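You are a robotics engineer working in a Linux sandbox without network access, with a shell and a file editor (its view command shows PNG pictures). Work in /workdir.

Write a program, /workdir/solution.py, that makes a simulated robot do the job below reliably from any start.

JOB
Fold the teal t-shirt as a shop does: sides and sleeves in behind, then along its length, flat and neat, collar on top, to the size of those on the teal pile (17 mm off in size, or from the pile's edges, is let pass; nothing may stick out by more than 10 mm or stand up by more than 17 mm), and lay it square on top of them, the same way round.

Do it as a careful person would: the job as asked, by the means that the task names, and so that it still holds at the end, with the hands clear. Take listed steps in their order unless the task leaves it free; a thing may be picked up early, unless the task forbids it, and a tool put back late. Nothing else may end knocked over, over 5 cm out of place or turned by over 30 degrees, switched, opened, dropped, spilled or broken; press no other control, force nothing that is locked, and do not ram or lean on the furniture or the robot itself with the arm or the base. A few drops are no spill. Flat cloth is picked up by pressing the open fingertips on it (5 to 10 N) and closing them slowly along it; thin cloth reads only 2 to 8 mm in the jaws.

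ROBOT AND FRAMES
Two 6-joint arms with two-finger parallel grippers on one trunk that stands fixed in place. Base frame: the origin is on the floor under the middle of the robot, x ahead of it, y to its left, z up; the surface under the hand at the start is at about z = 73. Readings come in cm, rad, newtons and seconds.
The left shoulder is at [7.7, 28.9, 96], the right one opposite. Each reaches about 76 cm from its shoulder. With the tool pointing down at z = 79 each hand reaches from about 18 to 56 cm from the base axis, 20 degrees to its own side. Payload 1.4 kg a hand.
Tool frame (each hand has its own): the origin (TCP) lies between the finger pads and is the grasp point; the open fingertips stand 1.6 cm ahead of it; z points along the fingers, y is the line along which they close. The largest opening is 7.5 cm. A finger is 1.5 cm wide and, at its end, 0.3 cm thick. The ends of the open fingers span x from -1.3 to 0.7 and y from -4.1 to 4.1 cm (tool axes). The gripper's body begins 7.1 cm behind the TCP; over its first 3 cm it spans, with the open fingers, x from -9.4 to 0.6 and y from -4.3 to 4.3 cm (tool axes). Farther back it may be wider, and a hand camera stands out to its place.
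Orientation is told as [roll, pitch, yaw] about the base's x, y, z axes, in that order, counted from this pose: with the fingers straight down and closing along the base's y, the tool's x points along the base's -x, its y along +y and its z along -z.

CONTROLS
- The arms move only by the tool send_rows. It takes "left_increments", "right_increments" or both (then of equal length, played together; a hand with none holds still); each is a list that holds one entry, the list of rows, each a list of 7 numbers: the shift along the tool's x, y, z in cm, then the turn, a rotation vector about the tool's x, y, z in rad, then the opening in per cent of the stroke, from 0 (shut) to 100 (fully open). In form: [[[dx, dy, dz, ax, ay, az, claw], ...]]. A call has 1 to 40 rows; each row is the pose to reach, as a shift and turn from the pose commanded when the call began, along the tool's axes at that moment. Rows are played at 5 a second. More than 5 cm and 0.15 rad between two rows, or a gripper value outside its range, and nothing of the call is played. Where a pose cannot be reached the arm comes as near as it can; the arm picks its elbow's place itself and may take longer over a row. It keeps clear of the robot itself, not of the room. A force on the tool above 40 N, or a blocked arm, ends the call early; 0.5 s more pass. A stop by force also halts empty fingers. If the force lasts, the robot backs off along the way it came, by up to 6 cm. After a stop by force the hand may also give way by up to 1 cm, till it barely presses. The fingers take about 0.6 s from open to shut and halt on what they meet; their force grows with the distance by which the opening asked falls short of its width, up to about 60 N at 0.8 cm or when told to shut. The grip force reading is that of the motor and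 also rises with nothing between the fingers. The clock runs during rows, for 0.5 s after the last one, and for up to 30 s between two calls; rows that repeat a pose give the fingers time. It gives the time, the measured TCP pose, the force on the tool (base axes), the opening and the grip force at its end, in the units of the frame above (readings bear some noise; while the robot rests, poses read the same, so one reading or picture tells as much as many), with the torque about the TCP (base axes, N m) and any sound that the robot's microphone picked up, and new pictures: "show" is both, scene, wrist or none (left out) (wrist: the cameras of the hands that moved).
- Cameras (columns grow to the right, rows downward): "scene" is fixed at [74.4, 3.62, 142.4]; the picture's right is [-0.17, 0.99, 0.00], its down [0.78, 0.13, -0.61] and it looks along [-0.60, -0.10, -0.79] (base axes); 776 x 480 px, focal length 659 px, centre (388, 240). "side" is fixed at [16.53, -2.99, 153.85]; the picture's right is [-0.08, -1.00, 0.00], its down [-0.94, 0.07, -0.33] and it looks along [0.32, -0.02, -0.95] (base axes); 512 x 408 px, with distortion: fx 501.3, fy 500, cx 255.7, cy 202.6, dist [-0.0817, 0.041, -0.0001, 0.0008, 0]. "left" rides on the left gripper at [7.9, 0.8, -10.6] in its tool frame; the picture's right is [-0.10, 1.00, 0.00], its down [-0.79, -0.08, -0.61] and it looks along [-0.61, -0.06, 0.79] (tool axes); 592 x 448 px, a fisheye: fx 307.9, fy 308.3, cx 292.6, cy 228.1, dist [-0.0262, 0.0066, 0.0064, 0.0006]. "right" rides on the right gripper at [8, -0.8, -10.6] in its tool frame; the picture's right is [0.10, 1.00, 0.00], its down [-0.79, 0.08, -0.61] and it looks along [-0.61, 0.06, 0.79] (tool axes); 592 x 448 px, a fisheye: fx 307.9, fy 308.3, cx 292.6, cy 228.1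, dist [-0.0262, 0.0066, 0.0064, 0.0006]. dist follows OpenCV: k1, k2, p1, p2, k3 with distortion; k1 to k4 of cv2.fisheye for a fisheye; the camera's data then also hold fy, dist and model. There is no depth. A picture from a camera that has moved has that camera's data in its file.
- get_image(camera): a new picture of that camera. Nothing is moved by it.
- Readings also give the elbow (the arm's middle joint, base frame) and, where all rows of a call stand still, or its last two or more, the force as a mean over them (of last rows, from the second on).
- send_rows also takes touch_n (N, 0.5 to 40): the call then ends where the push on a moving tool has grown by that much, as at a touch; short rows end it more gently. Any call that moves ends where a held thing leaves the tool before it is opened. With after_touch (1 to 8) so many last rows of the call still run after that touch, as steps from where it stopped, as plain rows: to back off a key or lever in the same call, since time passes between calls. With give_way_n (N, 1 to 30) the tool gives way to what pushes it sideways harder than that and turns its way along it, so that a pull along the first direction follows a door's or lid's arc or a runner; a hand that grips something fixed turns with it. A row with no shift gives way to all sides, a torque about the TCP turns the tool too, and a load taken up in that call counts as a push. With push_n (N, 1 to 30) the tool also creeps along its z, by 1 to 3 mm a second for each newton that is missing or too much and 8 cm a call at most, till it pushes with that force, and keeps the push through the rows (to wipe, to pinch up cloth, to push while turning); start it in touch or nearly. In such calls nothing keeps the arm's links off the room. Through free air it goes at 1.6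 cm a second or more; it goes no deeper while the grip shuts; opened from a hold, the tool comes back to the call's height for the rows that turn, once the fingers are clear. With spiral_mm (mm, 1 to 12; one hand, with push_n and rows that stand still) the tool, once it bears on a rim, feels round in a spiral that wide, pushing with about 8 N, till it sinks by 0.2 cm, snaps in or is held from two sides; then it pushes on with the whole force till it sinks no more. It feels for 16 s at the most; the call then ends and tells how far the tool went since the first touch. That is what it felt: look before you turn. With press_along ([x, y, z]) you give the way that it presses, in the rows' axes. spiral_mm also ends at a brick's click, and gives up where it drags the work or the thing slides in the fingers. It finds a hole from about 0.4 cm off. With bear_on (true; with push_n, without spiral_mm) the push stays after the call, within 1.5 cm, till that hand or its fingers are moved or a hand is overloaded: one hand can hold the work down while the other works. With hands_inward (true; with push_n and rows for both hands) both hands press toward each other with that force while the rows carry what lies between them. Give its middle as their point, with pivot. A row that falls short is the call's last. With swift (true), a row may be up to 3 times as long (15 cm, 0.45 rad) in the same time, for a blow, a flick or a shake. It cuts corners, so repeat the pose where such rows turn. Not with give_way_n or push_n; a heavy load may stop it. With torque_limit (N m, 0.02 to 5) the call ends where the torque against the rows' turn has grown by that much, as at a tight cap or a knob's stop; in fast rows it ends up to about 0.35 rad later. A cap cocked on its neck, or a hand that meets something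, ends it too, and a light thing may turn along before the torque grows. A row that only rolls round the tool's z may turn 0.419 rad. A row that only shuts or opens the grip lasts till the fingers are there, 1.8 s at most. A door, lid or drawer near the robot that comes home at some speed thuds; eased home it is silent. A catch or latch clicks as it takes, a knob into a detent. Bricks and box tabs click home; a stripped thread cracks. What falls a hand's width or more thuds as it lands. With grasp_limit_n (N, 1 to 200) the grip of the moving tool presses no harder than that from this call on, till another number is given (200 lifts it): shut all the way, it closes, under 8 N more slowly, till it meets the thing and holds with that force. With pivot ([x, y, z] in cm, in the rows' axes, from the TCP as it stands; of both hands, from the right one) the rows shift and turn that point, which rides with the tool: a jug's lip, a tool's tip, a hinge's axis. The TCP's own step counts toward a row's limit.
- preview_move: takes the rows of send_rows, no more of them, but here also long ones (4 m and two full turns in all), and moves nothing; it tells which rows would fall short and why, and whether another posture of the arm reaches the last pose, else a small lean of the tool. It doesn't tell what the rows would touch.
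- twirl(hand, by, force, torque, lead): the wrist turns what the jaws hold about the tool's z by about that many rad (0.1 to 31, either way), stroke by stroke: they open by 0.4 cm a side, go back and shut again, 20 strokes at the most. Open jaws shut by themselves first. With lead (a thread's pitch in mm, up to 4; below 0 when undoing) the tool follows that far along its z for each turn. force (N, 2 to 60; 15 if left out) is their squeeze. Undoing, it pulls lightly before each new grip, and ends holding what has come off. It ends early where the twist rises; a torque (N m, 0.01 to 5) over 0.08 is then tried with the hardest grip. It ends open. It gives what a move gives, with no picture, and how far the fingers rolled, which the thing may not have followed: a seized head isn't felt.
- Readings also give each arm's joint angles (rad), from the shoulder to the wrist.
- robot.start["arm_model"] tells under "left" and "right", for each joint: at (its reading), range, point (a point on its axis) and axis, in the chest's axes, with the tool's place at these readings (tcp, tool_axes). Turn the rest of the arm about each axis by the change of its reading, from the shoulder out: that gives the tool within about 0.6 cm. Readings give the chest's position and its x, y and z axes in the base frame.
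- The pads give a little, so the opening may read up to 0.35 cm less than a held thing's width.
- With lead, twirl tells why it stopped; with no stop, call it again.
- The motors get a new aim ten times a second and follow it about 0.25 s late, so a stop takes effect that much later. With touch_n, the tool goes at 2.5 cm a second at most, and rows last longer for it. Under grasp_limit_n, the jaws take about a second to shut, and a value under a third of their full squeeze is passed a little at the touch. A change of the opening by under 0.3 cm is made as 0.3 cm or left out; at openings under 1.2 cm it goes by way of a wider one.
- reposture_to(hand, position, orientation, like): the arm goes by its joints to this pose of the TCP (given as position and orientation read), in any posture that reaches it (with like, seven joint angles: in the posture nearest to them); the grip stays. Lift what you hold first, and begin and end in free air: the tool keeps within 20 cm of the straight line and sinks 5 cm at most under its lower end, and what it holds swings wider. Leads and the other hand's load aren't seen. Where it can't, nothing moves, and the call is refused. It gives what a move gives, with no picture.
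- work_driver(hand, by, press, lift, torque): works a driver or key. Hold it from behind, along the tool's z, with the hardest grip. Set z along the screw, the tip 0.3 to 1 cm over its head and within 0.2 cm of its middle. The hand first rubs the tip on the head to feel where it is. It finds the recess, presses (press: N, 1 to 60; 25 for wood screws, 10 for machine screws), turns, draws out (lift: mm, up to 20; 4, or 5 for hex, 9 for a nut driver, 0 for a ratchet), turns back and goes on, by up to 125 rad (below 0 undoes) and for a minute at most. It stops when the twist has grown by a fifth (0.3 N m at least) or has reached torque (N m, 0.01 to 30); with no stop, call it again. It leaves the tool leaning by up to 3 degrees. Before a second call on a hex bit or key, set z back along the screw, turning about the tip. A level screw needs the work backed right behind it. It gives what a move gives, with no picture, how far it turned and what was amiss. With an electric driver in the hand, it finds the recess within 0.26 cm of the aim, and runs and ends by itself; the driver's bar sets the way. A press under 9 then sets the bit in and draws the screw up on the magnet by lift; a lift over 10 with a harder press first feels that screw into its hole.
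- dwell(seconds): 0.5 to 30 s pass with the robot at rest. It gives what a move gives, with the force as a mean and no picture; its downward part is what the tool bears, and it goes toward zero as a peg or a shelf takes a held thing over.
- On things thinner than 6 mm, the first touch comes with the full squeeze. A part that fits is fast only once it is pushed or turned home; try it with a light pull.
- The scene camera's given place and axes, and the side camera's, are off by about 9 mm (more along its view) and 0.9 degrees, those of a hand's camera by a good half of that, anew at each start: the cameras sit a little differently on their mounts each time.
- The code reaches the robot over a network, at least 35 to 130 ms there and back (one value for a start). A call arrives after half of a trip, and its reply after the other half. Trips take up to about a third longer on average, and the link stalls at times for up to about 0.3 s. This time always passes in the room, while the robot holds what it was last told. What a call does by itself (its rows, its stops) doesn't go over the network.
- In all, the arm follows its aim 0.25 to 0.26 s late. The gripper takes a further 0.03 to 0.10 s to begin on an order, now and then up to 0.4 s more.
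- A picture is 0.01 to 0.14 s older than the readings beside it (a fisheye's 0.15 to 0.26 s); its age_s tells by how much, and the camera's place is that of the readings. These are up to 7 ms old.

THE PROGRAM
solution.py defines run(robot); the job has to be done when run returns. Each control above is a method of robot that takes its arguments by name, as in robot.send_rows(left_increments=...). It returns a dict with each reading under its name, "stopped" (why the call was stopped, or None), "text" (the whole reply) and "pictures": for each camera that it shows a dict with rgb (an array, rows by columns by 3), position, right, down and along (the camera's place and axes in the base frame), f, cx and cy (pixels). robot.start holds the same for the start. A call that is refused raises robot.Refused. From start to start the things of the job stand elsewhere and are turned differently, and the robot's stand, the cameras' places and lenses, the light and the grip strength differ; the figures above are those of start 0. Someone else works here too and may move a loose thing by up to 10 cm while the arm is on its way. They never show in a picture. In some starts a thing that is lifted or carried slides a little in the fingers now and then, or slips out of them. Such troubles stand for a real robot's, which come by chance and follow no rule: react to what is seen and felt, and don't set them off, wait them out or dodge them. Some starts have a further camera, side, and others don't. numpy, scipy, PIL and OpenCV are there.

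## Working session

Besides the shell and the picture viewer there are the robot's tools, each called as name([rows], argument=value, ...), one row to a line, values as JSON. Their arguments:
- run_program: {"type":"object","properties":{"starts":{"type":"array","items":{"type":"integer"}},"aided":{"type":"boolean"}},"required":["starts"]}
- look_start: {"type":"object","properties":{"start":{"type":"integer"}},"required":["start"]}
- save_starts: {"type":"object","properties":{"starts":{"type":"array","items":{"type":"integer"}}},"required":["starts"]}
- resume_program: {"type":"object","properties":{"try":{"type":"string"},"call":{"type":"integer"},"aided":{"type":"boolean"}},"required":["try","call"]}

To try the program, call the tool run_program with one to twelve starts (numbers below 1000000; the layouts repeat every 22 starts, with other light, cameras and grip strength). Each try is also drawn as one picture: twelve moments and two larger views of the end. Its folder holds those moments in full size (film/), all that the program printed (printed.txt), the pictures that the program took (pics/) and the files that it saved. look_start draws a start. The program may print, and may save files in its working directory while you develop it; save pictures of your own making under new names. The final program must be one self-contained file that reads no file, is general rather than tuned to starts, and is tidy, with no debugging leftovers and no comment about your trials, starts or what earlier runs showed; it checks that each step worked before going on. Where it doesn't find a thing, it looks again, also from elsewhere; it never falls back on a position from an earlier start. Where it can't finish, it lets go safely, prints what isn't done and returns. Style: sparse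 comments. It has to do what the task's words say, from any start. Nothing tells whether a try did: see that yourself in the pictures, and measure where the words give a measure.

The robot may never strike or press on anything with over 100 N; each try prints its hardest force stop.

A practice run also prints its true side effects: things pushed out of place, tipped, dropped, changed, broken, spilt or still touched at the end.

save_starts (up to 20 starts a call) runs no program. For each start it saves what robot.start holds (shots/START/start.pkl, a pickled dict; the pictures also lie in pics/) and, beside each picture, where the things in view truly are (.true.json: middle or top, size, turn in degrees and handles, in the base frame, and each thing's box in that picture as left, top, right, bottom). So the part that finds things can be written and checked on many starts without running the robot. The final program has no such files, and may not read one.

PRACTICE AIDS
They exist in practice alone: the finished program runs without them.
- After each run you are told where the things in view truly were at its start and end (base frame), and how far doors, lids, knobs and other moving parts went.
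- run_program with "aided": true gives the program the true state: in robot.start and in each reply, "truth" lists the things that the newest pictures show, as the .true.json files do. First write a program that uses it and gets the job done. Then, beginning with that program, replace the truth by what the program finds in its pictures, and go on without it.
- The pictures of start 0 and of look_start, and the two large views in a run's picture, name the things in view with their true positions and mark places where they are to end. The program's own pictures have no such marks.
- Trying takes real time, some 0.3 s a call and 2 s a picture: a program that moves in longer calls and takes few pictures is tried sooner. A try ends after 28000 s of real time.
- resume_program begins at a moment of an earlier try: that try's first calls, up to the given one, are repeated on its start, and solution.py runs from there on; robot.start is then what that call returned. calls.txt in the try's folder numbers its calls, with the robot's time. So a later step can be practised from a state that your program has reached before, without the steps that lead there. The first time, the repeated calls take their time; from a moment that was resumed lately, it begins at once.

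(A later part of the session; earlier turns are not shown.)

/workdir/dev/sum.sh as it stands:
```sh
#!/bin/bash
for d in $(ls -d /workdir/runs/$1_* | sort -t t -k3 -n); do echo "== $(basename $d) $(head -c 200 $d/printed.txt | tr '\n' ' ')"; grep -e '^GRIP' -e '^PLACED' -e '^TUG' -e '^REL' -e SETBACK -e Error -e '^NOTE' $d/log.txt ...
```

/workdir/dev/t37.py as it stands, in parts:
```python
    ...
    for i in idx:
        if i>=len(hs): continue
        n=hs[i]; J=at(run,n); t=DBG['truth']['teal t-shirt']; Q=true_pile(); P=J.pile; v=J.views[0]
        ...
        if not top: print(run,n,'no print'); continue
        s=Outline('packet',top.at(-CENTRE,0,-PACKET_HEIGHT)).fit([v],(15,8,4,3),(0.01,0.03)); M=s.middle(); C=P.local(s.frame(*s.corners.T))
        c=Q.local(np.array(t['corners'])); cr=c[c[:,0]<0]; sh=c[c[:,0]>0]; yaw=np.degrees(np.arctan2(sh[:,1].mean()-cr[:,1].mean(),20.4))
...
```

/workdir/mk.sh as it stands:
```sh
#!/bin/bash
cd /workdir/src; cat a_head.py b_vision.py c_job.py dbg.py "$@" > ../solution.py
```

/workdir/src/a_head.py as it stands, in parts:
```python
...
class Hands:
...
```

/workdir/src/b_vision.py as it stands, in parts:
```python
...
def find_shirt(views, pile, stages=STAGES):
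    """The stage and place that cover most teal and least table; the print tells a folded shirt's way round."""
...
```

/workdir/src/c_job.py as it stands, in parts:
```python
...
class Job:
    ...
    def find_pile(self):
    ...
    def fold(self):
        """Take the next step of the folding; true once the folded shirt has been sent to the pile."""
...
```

run_program(starts=[292,128,129,290,295,272,286,296,283,72,124,77], aided=true)

```text
start 292: the program ran to its end; ended at 240 s after 96 calls; force stops 0; side effects: none; picture: runs/039_start292/film.png
truly, at the start (base frame, cm): teal t-shirt middle [50.6, 0.9, 73.2], its own corners (two of the hem, then the upper outer ends) [[25.8, -13.2, 73.2], [29.3, 19.9, 73.2], [64.7, 24.8, 73.3], [59.4, -25.4, 73.3]], the middle of its top edge [70.8, -1.2, 73.2], 100% lying open; folded teal t-shirt middle [46.9, 41.3, 76.1], turned -78.0 degrees; folded teal t-shirt middle [48.3, 41.4, 74.0], turned -80.0 degrees
truly, at the end (base frame, cm): teal t-shirt middle [45.0, 41.0, 78.4], its own corners (two of the hem, then the upper outer ends) [[53.7, 42.0, 78.2], [54.0, 39.7, 78.9], [44.0, 40.2, 77.6], [39.0, 45.5, 78.3]], the middle of its top edge [56.0, 43.5, 77.3], 28% lying open; folded teal t-shirt middle [46.8, 41.5, 76.1], turned -76.0 degrees; folded teal t-shirt middle [48.3, 41.4, 74.0], turned -80.0 degrees
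The shirt is folded and lies on the pile.

start 128: the program ran to its end; ended at 228 s after 87 calls; force stops 0; side effects: none; picture: runs/039_start128/film.png
truly, at the start (base frame, cm): teal t-shirt middle [42.9, 5.2, 73.2], its own corners (two of the hem, then the upper outer ends) [[17.8, -8.3, 73.2], [22.1, 24.7, 73.2], [57.5, 28.8, 73.3], [51.0, -21.3, 73.3]], the middle of its top edge [63.0, 2.6, 73.2], 100% lying open; folded teal t-shirt middle [43.5, 47.5, 76.1], turned -119.0 degrees; folded teal t-shirt middle [43.8, 46.8, 74.0], turned -122.0 degrees
truly, at the end (base frame, cm): teal t-shirt middle [41.4, 48.3, 78.3], its own corners (two of the hem, then the upper outer ends) [[50.0, 45.7, 78.4], [48.6, 42.3, 78.7], [46.2, 48.1, 78.5], [43.0, 53.9, 78.9]], the middle of its top edge [51.1, 44.7, 77.6], 29% lying open; folded teal t-shirt middle [43.5, 47.6, 76.1], turned -119.0 degrees; folded teal t-shirt middle [43.8, 46.8, 74.0], turned -122.0 degrees
The shirt is folded and lies on the pile.

start 129: the program ran to its end; ended at 194 s after 71 calls; force stops 0; side effects: none; picture: runs/039_start129/film.png
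truly, at the start (base frame, cm): teal t-shirt middle [43.3, -3.4, 73.2], its own corners (two of the hem, then the upper outer ends) [[17.4, -15.3, 73.2], [23.7, 17.3, 73.2], [59.4, 19.2, 73.3], [49.8, -30.4, 73.3]], the middle of its top edge [63.2, -7.3, 73.2], 100% lying open; folded teal t-shirt middle [34.0, 49.2, 76.1], turned -59.0 degrees; folded teal t-shirt middle [35.2, 48.7, 74.0], turned -62.0 degrees
truly, at the end (base frame, cm): teal t-shirt middle [32.8, 48.9, 78.5], its own corners (two of the hem, then the upper outer ends) [[40.4, 53.4, 78.8], [41.6, 49.7, 78.8], [33.6, 48.2, 77.7], [26.3, 50.5, 78.3]], the middle of its top edge [41.8, 55.2, 77.6], 28% lying open; folded teal t-shirt middle [33.4, 49.4, 76.1], turned -57.0 degrees; folded teal t-shirt middle [35.0, 48.8, 74.0], turned -61.0 degrees
The shirt is folded and lies on the pile.

start 290: the program ran to its end; ended at 215 s after 74 calls; force stops 0; side effects: none; picture: runs/039_start290/film.png
truly, at the start (base frame, cm): teal t-shirt middle [43.4, 9.3, 73.2], its own corners (two of the hem, then the upper outer ends) [[17.3, -2.2, 73.2], [24.2, 30.3, 73.2], [59.8, 31.6, 73.3], [49.4, -17.8, 73.3]], the middle of its top edge [63.2, 5.1, 73.2], 100% lying open
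truly, at the end (base frame, cm): teal t-shirt middle [39.7, 60.4, 78.4], its own corners (two of the hem, then the upper outer ends) [[47.7, 63.1, 78.1], [49.2, 59.6, 78.4], [40.0, 63.2, 78.6], [40.9, 60.0, 77.7]], the middle of its top edge [50.4, 64.4, 77.3], 29% lying open
The shirt is folded and lies on the pile.

start 295: the program ran to its end; ended at 212 s after 74 calls; force stops 0; side effects: none; picture: runs/039_start295/film.png
truly, at the start (base frame, cm): teal t-shirt middle [47.3, 10.7, 73.2], its own corners (two of the hem, then the upper outer ends) [[24.4, -6.3, 73.2], [23.9, 27.0, 73.2], [58.4, 36.1, 73.3], [59.2, -14.3, 73.3]], the middle of its top edge [67.6, 11.0, 73.2], 100% lying open; folded teal t-shirt middle [30.8, 44.9, 76.1], turned -85.0 degrees; folded teal t-shirt middle [32.2, 44.5, 74.0], turned -88.0 degrees
truly, at the end (base frame, cm): teal t-shirt middle [29.7, 45.1, 78.3], its own corners (two of the hem, then the upper outer ends) [[36.8, 43.3, 78.0], [37.7, 41.4, 78.3], [28.7, 47.6, 78.5], [31.6, 46.2, 78.4]], the middle of its top edge [41.1, 45.8, 77.3], 31% lying open; folded teal t-shirt middle [30.7, 45.1, 76.1], turned -84.0 degrees; folded teal t-shirt middle [32.2, 44.5, 74.0], turned -87.0 degrees
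The shirt is folded and lies on the pile.

start 272: the program ran to its end; ended at 198 s after 74 calls; force stops 0; side effects: none; picture: runs/039_start272/film.png
truly, at the start (base frame, cm): teal t-shirt middle [47.6, -15.5, 73.2], its own corners (two of the hem, then the upper outer ends) [[24.6, -32.3, 73.2], [24.3, 1.0, 73.2], [58.9, 9.8, 73.3], [59.3, -40.6, 73.3]], the middle of its top edge [67.9, -15.4, 73.2], 100% lying open; folded teal t-shirt middle [38.9, 30.3, 76.1], turned -83.0 degrees; folded teal t-shirt middle [40.2, 30.1, 74.0], turned -85.0 degrees
truly, at the end (base frame, cm): teal t-shirt middle [36.8, 30.4, 78.4], its own corners (two of the hem, then the upper outer ends) [[44.3, 32.4, 78.1], [44.9, 29.2, 78.1], [36.6, 28.5, 78.3], [34.2, 30.5, 77.7]], the middle of its top edge [49.4, 32.5, 77.3], 29% lying open; folded teal t-shirt middle [38.8, 30.4, 76.1], turned -82.0 degrees; folded teal t-shirt middle [40.2, 30.1, 74.0], turned -85.0 degrees
The shirt is folded and lies on the pile.

start 286: the program ran to its end; ended at 203 s after 78 calls; force stops 0; side effects: none; picture: runs/039_start286/film.png
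truly, at the start (base frame, cm): teal t-shirt middle [48.6, -5.9, 73.2], its own corners (two of the hem, then the upper outer ends) [[23.1, -18.7, 73.2], [28.3, 14.2, 73.2], [63.9, 17.2, 73.3], [56.0, -32.6, 73.3]], the middle of its top edge [68.6, -9.1, 73.2], 100% lying open; folded teal t-shirt middle [43.7, 36.8, 76.1], turned -108.0 degrees; folded teal t-shirt middle [44.3, 35.9, 74.0], turned -111.0 degrees
truly, at the end (base frame, cm): teal t-shirt middle [42.5, 37.2, 78.4], its own corners (two of the hem, then the upper outer ends) [[49.7, 34.8, 78.5], [49.8, 31.1, 78.2], [45.6, 40.7, 79.7], [45.6, 39.7, 78.0]], the middle of its top edge [53.5, 33.4, 77.3], 28% lying open; folded teal t-shirt middle [43.6, 36.9, 76.1], turned -107.0 degrees; folded teal t-shirt middle [44.3, 35.9, 74.0], turned -111.0 degrees
The shirt is folded and lies on the pile.

start 296: the program ran to its end; ended at 256 s after 100 calls; force stops 0; side effects: none; picture: runs/039_start296/film.png
truly, at the start (base frame, cm): teal t-shirt middle [42.4, 9.3, 73.2], its own corners (two of the hem, then the upper outer ends) [[16.7, -3.1, 73.2], [22.5, 29.7, 73.2], [58.1, 32.2, 73.3], [49.4, -17.5, 73.3]], the middle of its top edge [62.4, 5.8, 73.2], 100% lying open; folded teal t-shirt middle [40.6, 59.8, 76.1], turned -88.0 degrees; folded teal t-shirt middle [41.7, 59.1, 74.0], turned -91.0 degrees
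truly, at the end (base frame, cm): teal t-shirt middle [41.5, 58.6, 78.3], its own corners (two of the hem, then the upper outer ends) [[50.5, 59.4, 78.1], [49.9, 54.6, 78.2], [44.0, 61.2, 79.2], [44.3, 60.0, 78.6]], the middle of its top edge [52.4, 58.6, 76.7], 28% lying open
The shirt is folded and lies on the pile.

start 283: the program ran to its end; ended at 188 s after 72 calls; force stops 0; side effects: none; picture: runs/039_start283/film.png
truly, at the start (base frame, cm): teal t-shirt middle [43.3, -3.4, 73.2], its own corners (two of the hem, then the upper outer ends) [[17.4, -15.3, 73.2], [23.7, 17.3, 73.2], [59.4, 19.2, 73.3], [49.8, -30.4, 73.3]], the middle of its top edge [63.2, -7.3, 73.2], 100% lying open; folded teal t-shirt middle [34.0, 49.2, 76.1], turned -59.0 degrees; folded teal t-shirt middle [35.2, 48.7, 74.0], turned -62.0 degrees
truly, at the end (base frame, cm): teal t-shirt middle [32.5, 48.0, 78.4], its own corners (two of the hem, then the upper outer ends) [[39.0, 50.4, 78.5], [39.5, 50.1, 78.4], [34.9, 38.7, 77.0], [32.9, 51.2, 78.0]], the middle of its top edge [43.8, 53.7, 77.3], 31% lying open; folded teal t-shirt middle [33.8, 49.2, 76.1], turned -59.0 degrees; folded teal t-shirt middle [35.1, 48.7, 74.0], turned -62.0 degrees
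The shirt is folded and lies on the pile.

start 72: the program ran to its end; ended at 185 s after 71 calls; force stops 0; side effects: none; picture: runs/039_start72/film.png
truly, at the start (base frame, cm): teal t-shirt middle [50.6, 0.9, 73.2], its own corners (two of the hem, then the upper outer ends) [[25.8, -13.2, 73.2], [29.3, 19.9, 73.2], [64.7, 24.8, 73.3], [59.4, -25.4, 73.3]], the middle of its top edge [70.8, -1.2, 73.2], 100% lying open; folded teal t-shirt middle [46.9, 41.3, 76.1], turned -78.0 degrees; folded teal t-shirt middle [48.3, 41.4, 74.0], turned -80.0 degrees
truly, at the end (base frame, cm): teal t-shirt middle [45.9, 41.3, 78.3], its own corners (two of the hem, then the upper outer ends) [[53.2, 41.9, 78.0], [54.0, 39.4, 78.0], [46.8, 44.0, 78.5], [49.9, 45.0, 78.1]], the middle of its top edge [57.7, 42.9, 77.3], 30% lying open; folded teal t-shirt middle [46.7, 41.5, 76.1], turned -76.0 degrees; folded teal t-shirt middle [48.2, 41.4, 74.0], turned -80.0 degrees
The shirt is folded and lies on the pile.

start 124: the program ran to its end; ended at 207 s after 70 calls; force stops 0; side effects: none; picture: runs/039_start124/film.png
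truly, at the start (base frame, cm): teal t-shirt middle [50.4, -9.3, 73.2], its own corners (two of the hem, then the upper outer ends) [[32.5, -31.5, 73.2], [23.6, 0.6, 73.2], [54.8, 18.0, 73.3], [68.1, -30.6, 73.3]], the middle of its top edge [69.9, -4.0, 73.2], 100% lying open; folded teal t-shirt middle [46.2, 39.7, 76.1], turned -97.0 degrees; folded teal t-shirt middle [47.1, 38.2, 74.0], turned -99.0 degrees
truly, at the end (base frame, cm): teal t-shirt middle [45.1, 40.0, 78.4], its own corners (two of the hem, then the upper outer ends) [[52.8, 40.8, 78.1], [52.9, 37.1, 78.1], [45.8, 38.5, 77.7], [45.5, 43.7, 78.2]], the middle of its top edge [57.4, 37.5, 77.3], 30% lying open; folded teal t-shirt middle [46.2, 39.8, 76.1], turned -96.0 degrees; folded teal t-shirt middle [47.1, 38.2, 74.0], turned -99.0 degrees
The shirt is folded and lies on the pile.

start 77: the program ran to its end; ended at 190 s after 72 calls; force stops 0; side effects: none; picture: runs/039_start77/film.png
truly, at the start (base frame, cm): teal t-shirt middle [51.4, -2.6, 73.2], its own corners (two of the hem, then the upper outer ends) [[30.0, -21.4, 73.2], [26.8, 11.7, 73.2], [60.4, 23.6, 73.3], [65.3, -26.7, 73.3]], the middle of its top edge [71.6, -0.7, 73.2], 100% lying open
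truly, at the end (base frame, cm): teal t-shirt middle [51.7, 45.9, 78.4], its own corners (two of the hem, then the upper outer ends) [[59.9, 49.4, 78.5], [60.2, 46.0, 78.6], [54.9, 51.0, 79.1], [50.4, 41.8, 78.1]], the middle of its top edge [62.7, 48.4, 77.3], 26% lying open; folded teal t-shirt middle [52.5, 47.4, 76.1], turned -71.0 degrees; folded teal t-shirt middle [54.4, 46.8, 74.0], turned -77.0 degrees
The shirt is folded and lies on the pile.
```

```bash
cd /workdir; bash dev/sum.sh 039; python3 dev/t48.py 039; python3 dev/t38.py 039 | cut -c1-170; sed -i 's/(15,8,4,3)/(30,15,8,4,3)/; s/if i>=len(hs): continue/if i>=len(hs) or -i>len(hs): continue/' dev/t37.py; python3 dev/t37.py 039 -1 >/dev/null
```

```text
== 039_start72 The shirt is folded and lies on the pile. 
GRIP [  5.32 -29.04] -33.2 w [18.0, 20.0, 18.1]
PLACED tow [0.   0.07] -5.5 edges [0.68 1.18 0.86 1.05] | centre [-0.7, -0.0, 1.2] neck [11.2, -1.3, 0.1] top 3.6
PLACED pat [0.07 0.48] -4.9 edges [0.62 0.77 0.88 1.35] | centre [-0.8, -0.0, 1.1] neck [11.0, -1.3, 0.1] top 3.1
== 039_start77 The shirt is folded and lies on the pile. 
GRIP [  5.21 -27.96] -32.0 w [17.9, 18.2, 18.2]
PLACED tow [-0.4   0.08] -2.0 edges [0.96 1.26 0.6  0.94] | centre [-1.3, -1.1, 1.3] neck [10.0, -2.4, 0.1] top 3.5
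PLACED pat [-0.3   0.33] -1.7 edges [0.87 1.03 0.64 1.3 ] | centre [-1.2, -1.2, 1.2] neck [10.0, -2.4, 0.1] top 3.2
== 039_start124 The shirt is folded and lies on the pile. 
GRIP [ 11.37 -25.97] -29.8 w [18.2, 19.4, 18.7]
PLACED tow [ 0.38 -0.08] -0.8 edges [0.42 0.63 1.29 0.37] | centre [-1.2, 0.1, 1.2] neck [11.4, -1.1, 0.1] top 3.2
PLACED pat [0.41 0.13] -0.7 edges [0.47 0.5  1.44 0.69] | centre [-1.1, 0.1, 1.2] neck [11.4, -1.1, 0.1] top 3.0
== 039_start128 The shirt is folded and lies on the pile. 
GRIP [ 11.41 -26.29] -30.6 w [18.4, 19.8, 19.2]
PLACED tow [ 0.92 -0.47] -10.2 edges [-0.26  2.98  2.46  1.06] | centre [0.2, -0.2, 1.2] neck [10.6, -1.4, 0.3] top 3.2
TUG 1 [[-5.5, 7.6], [-7.1, 7.3], [-8.7, 7.0]]
PLACED tug [ 0.58 -0.79] -1.3 edges [-0.31  2.21  0.92  0.12] | centre [-0.9, -0.6, 1.2] neck [9.4, -0.3, 0.3] top 3.2
TUG 1 [[-8.0, 6.0], [-9.1, 6.2], [-10.2, 6.4]]
PLACED tug [-0.32 -0.41] 3.9 edges [1.05 1.28 0.42 1.02] | centre [-2.2, -0.4, 1.2] neck [8.1, 1.1, 0.4] top 3.4
PLACED pat [-0.55 -0.41] 4.7 edges [1.6  1.25 0.18 1.14] | centre [-2.2, -0.4, 1.1] neck [8.1, 1.1, 0.4] top 3.3
== 039_start129 The shirt is folded and lies on the pile. 
GRIP [ 10.23 -27.57] -30.4 w [17.9, 18.5, 18.1]
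PLACED tow [0.19 0.4 ] 0.6 edges [ 0.24 -0.09  0.94  0.77] | centre [-0.8, -0.1, 1.4] neck [10.3, 0.4, 0.6] top 3.6
PLACED pat [0.27 0.63] 0.1 edges [ 0.21 -0.31  1.02  0.96] | centre [-0.8, -0.1, 1.3] neck [10.2, 0.3, 0.4] top 3.4
== 039_start272 The shirt is folded and lies on the pile. 
GRIP [ 10.66 -26.47] -29.7 w [17.3, 18.3, 18.5]
PLACED tow [0.1  0.52] -1.6 edges [ 0.64 -0.32  0.73  0.33] | centre [-2.0, 0.3, 1.2] neck [10.8, 0.7, 0.1] top 3.1
PLACED pat [0.18 0.67] -1.0 edges [ 0.57 -0.39  0.98  0.56] | centre [-2.0, 0.3, 1.2] neck [10.8, 0.6, 0.1] top 3.1
== 039_start283 The shirt is folded and lies on the pile. 
GRIP [  7.7  -29.01] -38.6 w [18.7, 19.2, 18.3]
PLACED tow [0.17 0.35] -4.9 edges [0.86 0.91 1.43 0.92] | centre [-1.7, -0.4, 1.2] neck [10.9, -1.3, 0.1] top 3.8
PLACED pat [-0.06  0.53] -4.5 edges [0.98 0.77 1.14 1.02] | centre [-1.7, -0.4, 1.2] neck [10.9, -1.3, 0.1] top 3.7
== 039_start286 The shirt is folded and lies on the pile. 
GRIP [ 11.63 -27.36] -30.1 w [18.2, 18.8, 19.1]
PLACED tow [ 0.77 -0.15] -2.2 edges [ 0.08  0.81  1.86 -0.09] | centre [-0.1, -0.2, 1.2] neck [11.3, -1.5, 0.1] top 3.6
TUG 1 [[-8.3, 6.8], [-9.2, 6.6], [-10.1, 6.5]]
PLACED tug [ 0.44 -0.13] 2.1 edges [0.06 0.18 0.98 0.49] | centre [-1.1, -0.0, 1.2] neck [10.5, -0.5, 0.1] top 3.7
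PLACED pat [0.22 0.05] 2.7 edges [0.32 0.07 0.9  0.8 ] | centre [-1.1, -0.0, 1.2] neck [10.5, -0.5, 0.1] top 3.4
== 039_start290 The shirt is folded and lies on the pile. 
GRIP [ 10.1  -27.68] -32.1 w [17.7, 19.8, 19.2]
PLACED tow [0.3  0.26] 0.6 edges [0.44 0.38 1.01 0.84] | centre [-0.3, 0.2, 1.2] neck [11.1, 0.7, 0.1] top 3.8
PLACED pat [0.3  0.49] 0.8 edges [0.48 0.2  1.1  1.15] | centre [-0.3, 0.2, 1.2] neck [11.1, 0.7, 0.1] top 3.2
== 039_start292 The shirt is folded and lies on the pile. 
GRIP [  8.05 -26.02] -23.4 w [17.3, 18.3, 20.0]
PLACED tow [ 0.4  -0.22] -4.6 edges [0.56 2.05 1.28 0.42] | centre [-0.7, -0.0, 1.3] neck [10.7, -0.8, 0.1] top 3.9
TUG 1 [[-9.0, 6.5], [-9.8, 6.0], [-10.7, 5.5]]
PLACED tug [-0.01  0.34] 2.8 edges [0.39 0.39 0.69 1.53] | centre [-1.3, 0.0, 1.3] neck [9.9, 0.3, 0.1] top 3.9
TUG -1 [[-8.8, -5.4], [-9.5, -5.2], [-10.3, -4.9]]
PLACED tug [-0.36  0.14] 0.9 edges [0.67 0.61 0.07 1.19] | centre [-1.9, -0.0, 1.3] neck [9.4, -0.4, 0.1] top 3.4
PLACED pat [-0.4   0.32] 0.9 edges [0.85 0.54 0.05 1.52] | centre [-1.9, -0.0, 1.2] neck [9.4, -0.3, 0.1] top 3.3
== 039_start295 The shirt is folded and lies on the pile. 
GRIP [  9.71 -27.59] -34.0 w [19.4, 20.7, 18.2]
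PLACED tow [0.33 0.16] -2.1 edges [-0.17  1.67  0.47  1.38] | centre [-1.0, 0.0, 1.2] neck [10.5, -0.4, 0.1] top 3.2
PLACED pat [0.26 0.36] -2.3 edges [-0.1   1.5   0.47  1.64] | centre [-1.0, 0.1, 1.1] neck [10.4, -0.4, 0.1] top 3.0
== 039_start296 The shirt is folded and lies on the pile. 
GRIP [ 10.87 -26.98] -30.9 w [18.8, 20.0, 19.0]
PLACED tow [ 0.45 -1.03] -4.6 edges [ 0.71  2.17  1.81 -0.3 ] | centre [0.9, -1.3, 1.1] neck [11.7, -1.8, -0.6] top 3.2
TUG 1 [[-9.0, 6.5], [-9.8, 6.7], [-10.6, 6.9]]
SETBACK Setback('the cloth is not in the fingers')
PLACED tug [ 0.35 -0.94] -4.9 edges [ 0.62  2.04  1.86 -0.11] | centre [0.9, -1.2, 1.1] neck [11.7, -1.7, -0.5] top 3.2
TUG 1 [[-8.9, 6.7], [-9.7, 6.8], [-10.5, 7.0]]
SETBACK Setback('the cloth is not in the fingers')
PLACED tug [ 0.57 -0.98] -4.3 edges [ 0.61  2.07  2.   -0.26] | centre [0.9, -1.2, 1.1] neck [11.7, -1.7, -0.5] top 3.2
TUG 1 [[-8.9, 6.5], [-9.7, 6.7], [-10.5, 6.9]]
SETBACK Setback('the cloth is not in the fingers')
PLACED pat [ 0.39 -0.89] -4.4 edges [ 0.57  1.95  1.82 -0.27] | centre [0.9, -1.2, 1.1] neck [11.8, -1.6, -0.5] top 3.2
039_72   r outer-edge   1.8 du  2.8 ez  0.58 ev  0.10 drift -1.52 w 0.43 -> v   1.7 z 2.8 | l outer-edge  -0.0 du  3.2 ez -0.21 ev -0.32 drift -0.51 w 0.28 -> v   0.8 z 1.8
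039_77   r outer-edge   0.7 du  3.0 ez  0.18 ev -0.11 drift -0.96 w 0.38 -> v   2.1 z 1.5 | l outer-edge   2.0 du  3.1 ez  0.50 ev  0.04 drift -1.27 w 0.38 -> v   2.4 z 2.7
039_124  r outer-edge   1.1 du  3.1 ez  0.36 ev -0.09 drift -1.06 w 0.27 -> v   1.7 z 1.6 | l outer-edge   1.2 du  3.1 ez  0.17 ev -0.23 drift -0.59 w 0.38 -> v   2.6 z 1.8
039_128  r outer-edge   1.0 du  4.0 ez  0.01 ev -0.01 drift -0.98 w 0.35 -> v   1.7 z 2.3 | l outer-edge   1.3 du  3.1 ez  0.40 ev -0.15 drift  0.01 w 0.47 -> v   1.4 z 3.0
039_129  r outer-edge   1.1 du  2.9 ez  0.85 ev -0.41 drift  0.29 w 0.38 -> v   1.4 z 3.0 | l outer-edge   0.6 du  3.0 ez  0.26 ev -0.13 drift -0.77 w 0.41 -> v   2.2 z 1.8
039_272  r outer-edge   1.0 du  3.1 ez  0.22 ev -0.01 drift -0.96 w 0.31 -> v   1.2 z 1.6 | l outer-edge   1.0 du  3.1 ez  0.28 ev -0.24 drift -0.58 w 0.31 -> v   1.8 z 1.9
039_283  r outer-edge   1.2 du  2.8 ez  0.83 ev -0.36 drift -0.09 w 0.36 -> v   7.3 z 2.7 | l outer-edge   0.3 du  3.0 ez  0.24 ev -0.32 drift -0.72 w 0.32 -> v   1.2 z 2.4
039_286  r outer-edge   2.3 du  3.3 ez  0.59 ev  0.86 drift -1.59 w 0.23 -> v   4.2 z 1.3 | l outer-edge   1.0 du  3.2 ez  0.56 ev -0.15 drift -0.53 w 0.35 -> v  -0.2 z 1.6
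039_290  r outer-edge   1.5 du  2.8 ez  0.42 ev -0.12 drift -1.25 w 0.29 -> v   1.7 z 2.1 | l outer-edge   0.9 du  2.9 ez  0.43 ev -0.17 drift -0.75 w 0.34 -> v   1.7 z 1.9
039_292  r outer-edge   0.9 du  2.6 ez  0.60 ev -0.66 drift  0.17 w 0.48 -> v   2.8 z 2.8 | l outer-edge   0.2 du  3.1 ez -0.17 ev -0.20 drift -0.61 w 0.30 -> v  -0.1 z 2.6
039_295  r outer-edge   1.2 du  2.7 ez  0.22 ev -0.24 drift -1.10 w 0.32 -> v   1.5 z 2.3 | l outer-edge   0.4 du  3.0 ez  0.07 ev -0.43 drift -0.59 w 0.36 -> v   0.8 z 1.2
039_296  r outer-edge   1.9 du  3.3 ez  0.47 ev  0.12 drift -1.19 w 0.33 -> v   2.2 z 1.7 | l outer-edge   1.3 du  2.9 ez  0.42 ev -0.13 drift -0.95 w 0.35 -> v   2.7 z 1.3
039_72 before [  5.3 -29.8] -33(-33 -33) after [-0.3  0.4] yaw -2.4 (side -2.9 end -1.7) corner [-10.    9.6] pile [-0.2  0.2] 2.0 P [47. 41.] 12 bulge 2.7
039_77 before [  4.7 -26.9] -34(-35 -33) after [-0.8 -0.6] yaw -6.4 (side -7.5 end -4.7) corner [-10.7   9.1] pile [-0.4  1.1] 4.0 P [53. 46.] 15 bulge 2.7
039_124 before [ 10.2 -25. ] -29(-29 -28) after [-0.5  0.1] yaw 1.5 (side 0.9 end 2.3) corner [-11.3   8.7] pile [-0.   0.1] 1.0 P [46. 40.] 353 bulge 2.7
039_128 before [  9.4 -25. ] -32(-32 -31) after [ 0.  -0.4] yaw -7.5 (side -8.2 end -6.6) corner [-8.5  9.7] pile [-0.   0.1] 0.0 P [44. 48.] 331 bulge 2.7
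039_129 before [  8.9 -27.4] -30(-30 -29) after [-0.5  0.5] yaw 1.4 (side 1.1 end 1.9) corner [-10.3   8.9] pile [-0.4  0.5] 2.0 P [34. 49.] 31 bulge 2.7
039_272 before [  9.6 -25.2] -30(-31 -29) after [-0.8  0.4] yaw -0.4 (side -0.2 end -0.6) corner [-11.2   8.5] pile [-0.1  0.1] 1.0 P [39. 30.] 7 bulge 2.7
039_283 before [  7.2 -28.6] 55(57 54) after [-0.5  1.2] yaw 1.0 (side 0.1 end 2.3) corner [-11.1   9.3] pile [-0.2  0.1] 0.0 P [34. 49.] 31 bulge 2.7
039_286 before [ 10.8 -26.8] -31(-31 -31) after [ 0.2 -0. ] yaw -1.0 (side -0.7 end -1.3) corner [-9.9  8.8] pile [-0.2  0.2] 1.0 P [44. 37.] 342 bulge 2.7
039_290 before [  8.8 -27.3] -30(-31 -29) after [0.  0.4] yaw 3.8 (side 3.1 end 4.6) corner [-10.8   7.9] pile [0. 0.] 0.0 P [40. 60.] 18 bulge 2.7
039_292 before [  8.4 -26.3] -20(-21 -18) after [-0.1  0.2] yaw -0.1 (side -1.3 end 1.6) corner [-10.1   8.9] pile [-0.2  0.2] 2.0 P [47. 41.] 12 bulge 2.7
039_295 before [  9.2 -28. ] -29(-28 -31) after [-1.6 -0. ] yaw -1.6 (side -0.1 end -3.2) corner [-10.8   8.8] pile [-0.1  0.2] 1.0 P [31. 45.] 5 bulge 2.7
039_296 before [  9.8 -26.6] -30(-30 -31) after [ 1.1 -1.2] yaw -2.6 (side -2.3 end -3.1) corner [-8.5  8. ] pile [0.  0.1] 0.0 P [41. 60.] 2 bulge 2.7
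```

View /workdir/dev/m.png

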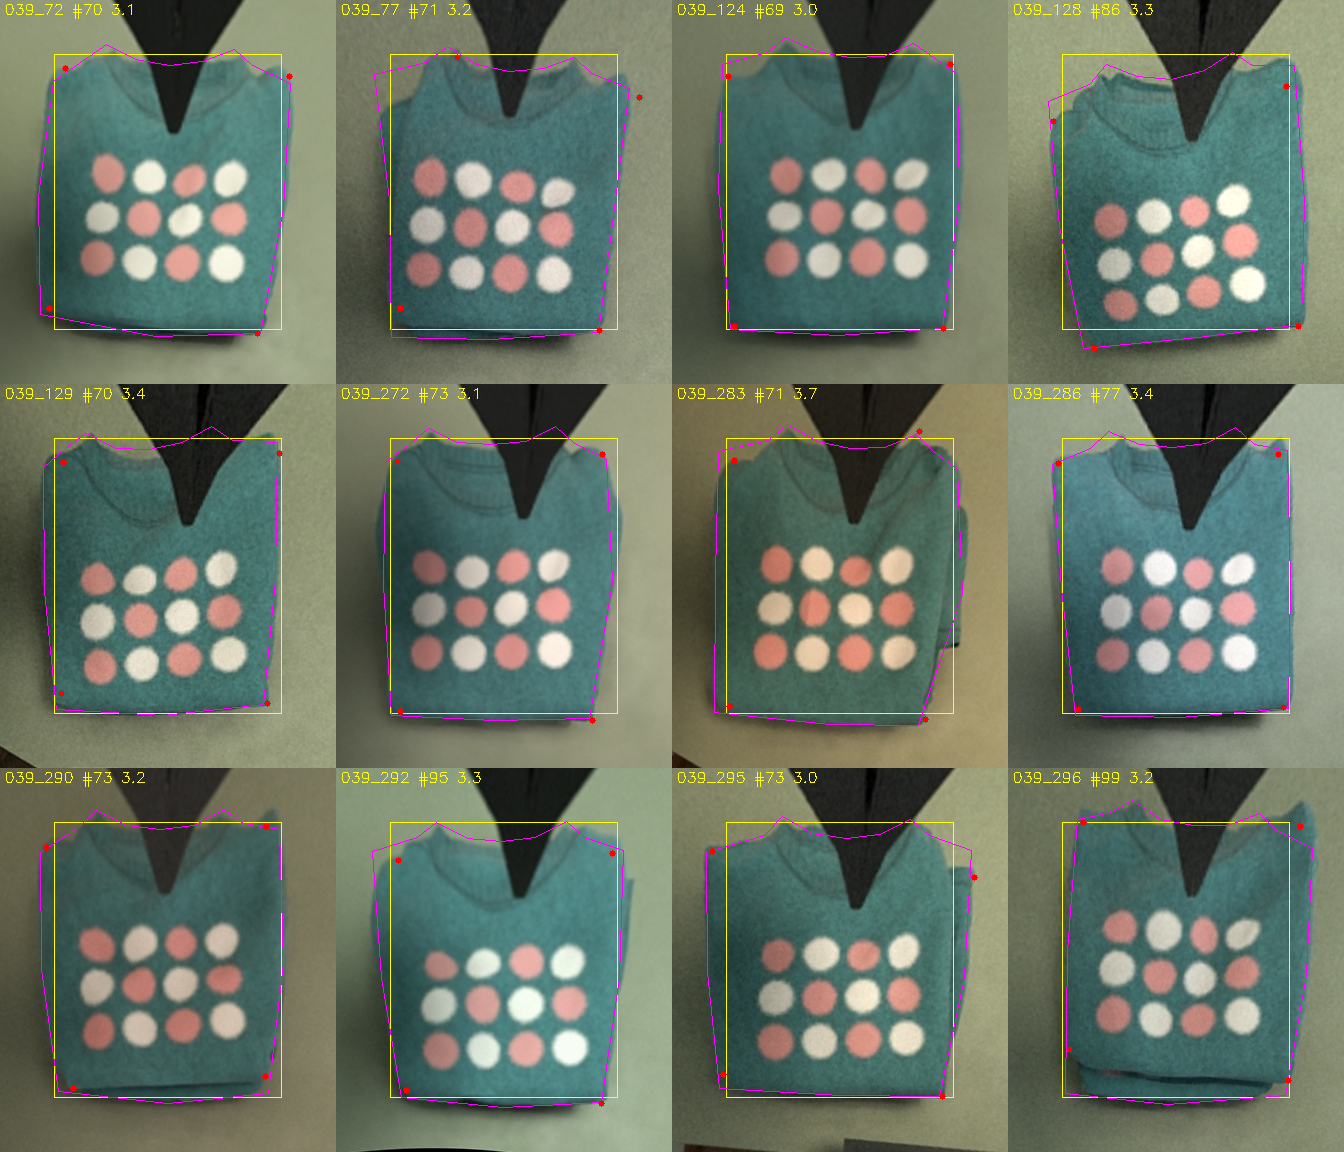

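```bash
cd /workdir && cat > src/x15.py <<'E'


_play0 = Hands.play
def _play(self, paths, look=False, holding=(), burst=20, **options):
    f = sys._getframe(1)
    while f.f_code.co_name == 'go': f = f.f_back
    if f.f_code.co_name in ('pinch', 'fold_side') and not look:
        options['show'] = 'wrist'
        if f.f_code.co_name == 'fold_side': burst = 4
    return _play0(self, paths, look, holding, burst, **options)
Hands.play = _play
def _caller():
    f = sys._getframe(2)
    while f and f.f_code.co_name in ('send', 'play', '_play', 'go', '_send', '_fit', '<dictcomp>', '<listcomp>'): f = f.f_back
    return f.f_code.co_name
def experiment(robot):
    J = Job(robot); J.find_pile()
    while True:
        shirt = J.find_shirt()
        if shirt.stage != 'flat': break
        J.find_shirt = lambda: shirt; J.fold(); del J.find_shirt
E
./mk.sh x15.py
```

```text
(no output)
```

run_program(starts=[292,283,129,306,286], aided=true)

```text
start 292: the program ran to its end; ended at 38 s after 18 calls; force stops 0; side effects: none; picture: runs/040_start292/film.png
truly, at the start (base frame, cm): teal t-shirt middle [50.6, 0.9, 73.2], its own corners (two of the hem, then the upper outer ends) [[25.8, -13.2, 73.2], [29.3, 19.9, 73.2], [64.7, 24.8, 73.3], [59.4, -25.4, 73.3]], the middle of its top edge [70.8, -1.2, 73.2], 100% lying open; folded teal t-shirt middle [46.9, 41.3, 76.1], turned -78.0 degrees; folded teal t-shirt middle [48.3, 41.4, 74.0], turned -80.0 degrees
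truly, at the end (base frame, cm): teal t-shirt middle [49.7, -3.5, 73.5], its own corners (two of the hem, then the upper outer ends) [[27.1, -16.2, 73.2], [27.7, 3.0, 75.7], [59.8, -6.8, 75.1], [61.2, -24.4, 73.2]], the middle of its top edge [69.6, 1.0, 73.2], 72% lying open; folded teal t-shirt middle [46.9, 41.3, 76.1], turned -78.0 degrees; folded teal t-shirt middle [48.3, 41.4, 74.0], turned -80.0 degrees

start 283: the program ran to its end; ended at 41 s after 18 calls; force stops 0; side effects: none; picture: runs/040_start283/film.png
truly, at the start (base frame, cm): teal t-shirt middle [43.3, -3.4, 73.2], its own corners (two of the hem, then the upper outer ends) [[17.4, -15.3, 73.2], [23.7, 17.3, 73.2], [59.4, 19.2, 73.3], [49.8, -30.4, 73.3]], the middle of its top edge [63.2, -7.3, 73.2], 100% lying open; folded teal t-shirt middle [34.0, 49.2, 76.1], turned -59.0 degrees; folded teal t-shirt middle [35.2, 48.7, 74.0], turned -62.0 degrees
truly, at the end (base frame, cm): teal t-shirt middle [48.7, -3.5, 73.5], its own corners (two of the hem, then the upper outer ends) [[26.3, -16.6, 73.2], [27.0, 2.0, 75.8], [59.3, -4.5, 76.3], [60.0, -24.3, 73.2]], the middle of its top edge [68.5, 1.0, 73.2], 73% lying open; folded teal t-shirt middle [34.0, 49.2, 76.1], turned -59.0 degrees; folded teal t-shirt middle [35.2, 48.7, 74.0], turned -62.0 degrees

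start 129: the program ran to its end; ended at 40 s after 18 calls; force stops 0; side effects: none; picture: runs/040_start129/film.png
truly, at the start (base frame, cm): teal t-shirt middle [43.3, -3.4, 73.2], its own corners (two of the hem, then the upper outer ends) [[17.4, -15.3, 73.2], [23.7, 17.3, 73.2], [59.4, 19.2, 73.3], [49.8, -30.4, 73.3]], the middle of its top edge [63.2, -7.3, 73.2], 100% lying open; folded teal t-shirt middle [34.0, 49.2, 76.1], turned -59.0 degrees; folded teal t-shirt middle [35.2, 48.7, 74.0], turned -62.0 degrees
truly, at the end (base frame, cm): teal t-shirt middle [48.7, -3.7, 73.5], its own corners (two of the hem, then the upper outer ends) [[26.6, -17.0, 73.2], [26.4, 1.5, 75.2], [59.5, -6.3, 75.7], [59.9, -24.5, 73.2]], the middle of its top edge [68.4, 0.8, 73.2], 73% lying open; folded teal t-shirt middle [34.0, 49.2, 76.1], turned -59.0 degrees; folded teal t-shirt middle [35.2, 48.7, 74.0], turned -62.0 degrees

start 306: the program ran to its end; ended at 39 s after 18 calls; force stops 0; side effects: none; picture: runs/040_start306/film.png
truly, at the start (base frame, cm): teal t-shirt middle [51.7, -2.0, 73.2], its own corners (two of the hem, then the upper outer ends) [[30.6, -21.2, 73.2], [26.8, 11.9, 73.2], [60.3, 24.3, 73.3], [65.9, -25.8, 73.3]], the middle of its top edge [71.9, 0.2, 73.2], 100% lying open; folded teal t-shirt middle [37.5, 42.2, 76.1], turned -71.0 degrees; folded teal t-shirt middle [38.8, 42.1, 74.0], turned -73.0 degrees
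truly, at the end (base frame, cm): teal t-shirt middle [49.8, -1.5, 73.4], its own corners (two of the hem, then the upper outer ends) [[26.8, -14.7, 73.2], [27.8, 1.2, 75.3], [61.3, -2.9, 75.2], [61.5, -22.9, 73.2]], the middle of its top edge [69.7, 2.5, 73.2], 76% lying open; folded teal t-shirt middle [37.5, 42.2, 76.1], turned -71.0 degrees; folded teal t-shirt middle [38.8, 42.1, 74.0], turned -73.0 degrees

start 286: the program ran to its end; ended at 44 s after 18 calls; force stops 0; side effects: none; picture: runs/040_start286/film.png
truly, at the start (base frame, cm): teal t-shirt middle [48.6, -5.9, 73.2], its own corners (two of the hem, then the upper outer ends) [[23.1, -18.7, 73.2], [28.3, 14.2, 73.2], [63.9, 17.2, 73.3], [56.0, -32.6, 73.3]], the middle of its top edge [68.6, -9.1, 73.2], 100% lying open; folded teal t-shirt middle [43.7, 36.8, 76.1], turned -108.0 degrees; folded teal t-shirt middle [44.3, 35.9, 74.0], turned -111.0 degrees
truly, at the end (base frame, cm): teal t-shirt middle [49.3, -2.2, 73.5], its own corners (two of the hem, then the upper outer ends) [[26.6, -15.7, 73.2], [26.9, 3.8, 74.8], [58.9, -2.3, 76.1], [61.2, -23.7, 73.2]], the middle of its top edge [69.3, 1.8, 73.2], 76% lying open; folded teal t-shirt middle [43.7, 36.8, 76.1], turned -108.0 degrees; folded teal t-shirt middle [44.3, 35.9, 74.0], turned -111.0 degrees
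```

```bash
cd /workdir && python3 dev/pp.py 7 280 040_292,040_283,040_129,040_306,040_286 7/r,8/r,9/r,10/r,11/r,13/r,15/r 170,90,450,370; for s in 292 283 129 306 286; do echo == $s; grep -A2 -e '^#\(6\|7\|8\|9\|10\|11\) ' runs/040_start$s/log.txt | grep '^    r'; grep -A9 '^#6 ' runs/040_start$s/log.txt | grep -e view -e '^    T'; done
```

```text
== 292
    r [30.27 14.65 75.7 ] err [-0.3  0.2  0. ] [ 0.4  0.1 -0.1] F [-7.7, -11.7, 0.0] w 4.54 g 0.2
    r [30.   14.73 73.59] err [-0.3  -0.27  0.54] [-0.6  0.6  0. ] F [2.4, 1.4, 14.2] w 5.33 g 0.0
    r [30.32 14.64 73.85] err [0.02 0.04 0.54] [ 0.3 -0.2 -0.1] F [7.1, 11.8, 7.1] w 3.58 g 0.4
    r [30.22 14.26 73.77] err [-0.07 -0.34  0.48] [-0.4 -0.2 -0.1] F [0.1, -0.5, 6.6] w 1.63 g 1.4
    r [30.19 14.2  73.81] err [-0.11 -0.4   0.54] [-0.5 -0.2 -0.1] F [-3.7, -4.9, 8.2] w 0.5 g 4.4
    r [30.39 12.17 74.35] err [ 0.12 -0.17 -0.4 ] [-0.4 -0.2 -0.2] F [7.0, 12.3, -2.9] w 0.37 g 10.2
    T [[27.3, -16.9, 73.2], [27.4, 15.6, 73.2], [62.2, 24.4, 73.3], [60.0, -25.6, 73.1]] [70.5, -1.0, 73.2] top 74.7
      view [-0.22  0.47 -0.06] [-0.3 -0.3  0.2] agree 0.95
      view [-0.25 -0.18  0.56] [-0.4  0.6 -0.3] agree 0.97
      view [-0.08  0.14  0.13] [-0.6  1.1  0.2] agree 0.7
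      view [ 0.55 -0.43  0.27] [-1.   0.9  0.1] agree 0.65
== 283
    r [29.7  14.97 76.26] err [-0.26  0.56  0.56] [1.1 0.1 0.3] F [-7.8, -12.6, 1.1] w 4.54 g 0.0
    r [29.23 14.58 73.92] err [-0.25 -0.4   0.87] [-0.5  1.1  0.1] F [5.9, 6.1, 15.1] w 5.34 g 0.2
    r [29.39 14.76 74.01] err [-0.09  0.18  0.54] [0.7 0.2 0.2] F [1.3, 2.4, 7.1] w 3.69 g 1.3
    r [29.5  14.58 73.99] err [0.02 0.   0.54] [0.4 0.1 0.1] F [4.6, 6.0, 7.6] w 1.81 g 2.0
    r [29.53 14.62 74.01] err [0.05 0.04 0.57] [ 0.5 -0.   0.1] F [1.7, 3.1, 8.1] w 0.63 g 6.1
    r [29.56 12.24 74.73] err [ 0.07 -0.09 -0.34] [-0.   0.1 -0.2] F [7.1, 10.6, -2.4] w 0.38 g 10.2
    T [[27.1, -17.6, 73.2], [26.4, 15.7, 73.2], [60.9, 24.8, 73.2], [60.9, -25.6, 73.2]] [69.7, -0.4, 73.2] top 73.8
      view [-0.31  0.39  0.12] [-0.2 -0.1  0.5] agree 0.97
      view [-0.45 -0.16  0.37] [-0.1  0.2  0.5] agree 0.96
      view [0.16 0.27 0.12] [-0.7  0.6  0. ] agree 0.78
      view [ 0.6  -0.5   0.16] [-1.   1.4  0.8] agree 0.63
== 129
    r [29.81 14.72 75.79] err [-0.31  0.12  0.09] [0.3 0.8 0.1] F [-7.1, -10.8, 1.0] w 4.51 g 0.1
    r [29.38 14.79 73.88] err [-0.17 -0.29  0.83] [-0.3  0.7 -0.1] F [4.6, 6.3, 14.5] w 5.32 g 0.1
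    r [29.63 14.93 74.05] err [0.08 0.24 0.6 ] [ 0.8 -0.1 -0.1] F [2.3, 4.2, 7.3] w 3.86 g 0.8
    r [29.67 14.79 74.04] err [0.11 0.11 0.61] [ 0.5 -0.1 -0.2] F [4.9, 7.3, 7.9] w 1.67 g 1.9
    r [29.66 14.7  74.03] err [0.1  0.02 0.61] [ 0.3 -0.1 -0.1] F [4.8, 5.8, 7.7] w 0.68 g 5.0
    r [29.52 12.38 74.72] err [-0.05 -0.06 -0.31] [-0.1  0.3 -0. ] F [6.9, 10.7, -1.8] w 0.38 g 10.3
    T [[26.9, -17.5, 73.2], [26.6, 15.8, 73.2], [60.7, 24.7, 73.2], [61.0, -25.7, 73.2]] [69.6, -0.4, 73.2] top 73.8
      view [-0.37  0.38  0.2 ] [-0.   0.1  0.3] agree 0.97
      view [-0.49 -0.32  0.37] [0.  0.2 0.3] agree 0.96
      view [0.15 0.38 0.17] [-0.4  0.6 -0. ] agree 0.83
      view [ 0.7  -0.43  0.21] [-0.7  1.2  0.8] agree 0.69
== 306
    r [29.92 15.14 75.92] err [-0.45  0.16  0.22] [0.6 0.4 0.4] F [-8.2, -15.5, 0.8] w 4.53 g 0.1
    r [29.79 15.56 73.36] err [-0.18 -0.1   0.26] [-0.1  0.5  0. ] F [2.5, 2.6, 13.6] w 5.31 g 0.1
    r [29.92 15.03 73.46] err [-0.07 -0.23  0.24] [-0.3  0.  -0.1] F [1.4, 2.4, 5.8] w 3.54 g 0.3
    r [29.97 14.65 73.5 ] err [-0.02 -0.6   0.3 ] [-1.1  0.  -0.2] F [3.6, 7.7, 6.4] w 1.71 g 0.7
    r [29.9  14.53 73.46] err [-0.09 -0.73  0.27] [-1.4  0.2 -0.1] F [-1.1, -2.2, 6.6] w 0.3 g 35.3
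    r [30.14 12.63 74.12] err [ 0.1  -0.38 -0.39] [-1.   0.1 -0.3] F [7.3, 14.1, -1.8] w 0.36 g 7.7
    T [[27.5, -15.9, 73.2], [26.9, 16.4, 73.3], [60.1, 26.1, 73.1], [62.4, -24.2, 73.2]] [70.3, 1.4, 73.2] top 74.1
      view [-0.21  0.44  0.4 ] [0.3 0.2 0.3] agree 0.96
      view [-0.33 -0.07  0.19] [ 0.4  0.3 -0.1] agree 0.96
      view [ 0.16  0.28 -0.05] [-0.1  0.8 -0.4] agree 0.65
      view [ 0.37 -0.65  0.15] [-0.   0.4  0.9] agree 0.87
== 286
    r [29.39 14.8  75.74] err [-0.44  0.05  0.04] [0.2 0.7 0.1] F [-8.0, -14.6, 0.2] w 4.5 g 0.0
    r [29.57 16.29 73.61] err [0.   0.6  0.56] [ 1.5 -0.7  0.1] F [4.2, 5.4, 11.9] w 5.4 g 0.1
    r [29.72 15.49 73.68] err [0.16 0.19 0.37] [ 0.4 -0.7 -0. ] F [-1.1, 0.2, 4.7] w 3.58 g 0.1
    r [29.6  15.08 73.61] err [ 0.03 -0.22  0.31] [-0.4 -0.5  0.1] F [0.9, 2.3, 7.2] w 1.8 g 0.4
    r [29.55 14.93 73.62] err [-0.01 -0.37  0.33] [-0.8 -0.5  0.1] F [-7.7, -11.5, 6.6] w 0.38 g 27.3
    r [29.74 12.73 74.35] err [ 0.19 -0.32 -0.41] [-0.9 -0.2 -0.1] F [7.9, 12.7, -1.9] w 0.42 g 9.4
    T [[26.1, -15.6, 73.2], [26.6, 16.5, 73.2], [61.0, 25.3, 73.2], [60.7, -25.2, 73.2]] [69.6, 0.0, 73.2] top 73.8
      view [-0.11  0.66  0.32] [0.2 0.3 0.3] agree 0.97
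      view [-0.24  0.14  0.2 ] [ 0.2  0.1 -0.2] agree 0.96
      view [-0.04  0.08  0.03] [-0.4  1.1 -0.2] agree 0.75
      view [ 0.4  -0.88  0.15] [-0.  -0.3  0.5] agree 0.78
```

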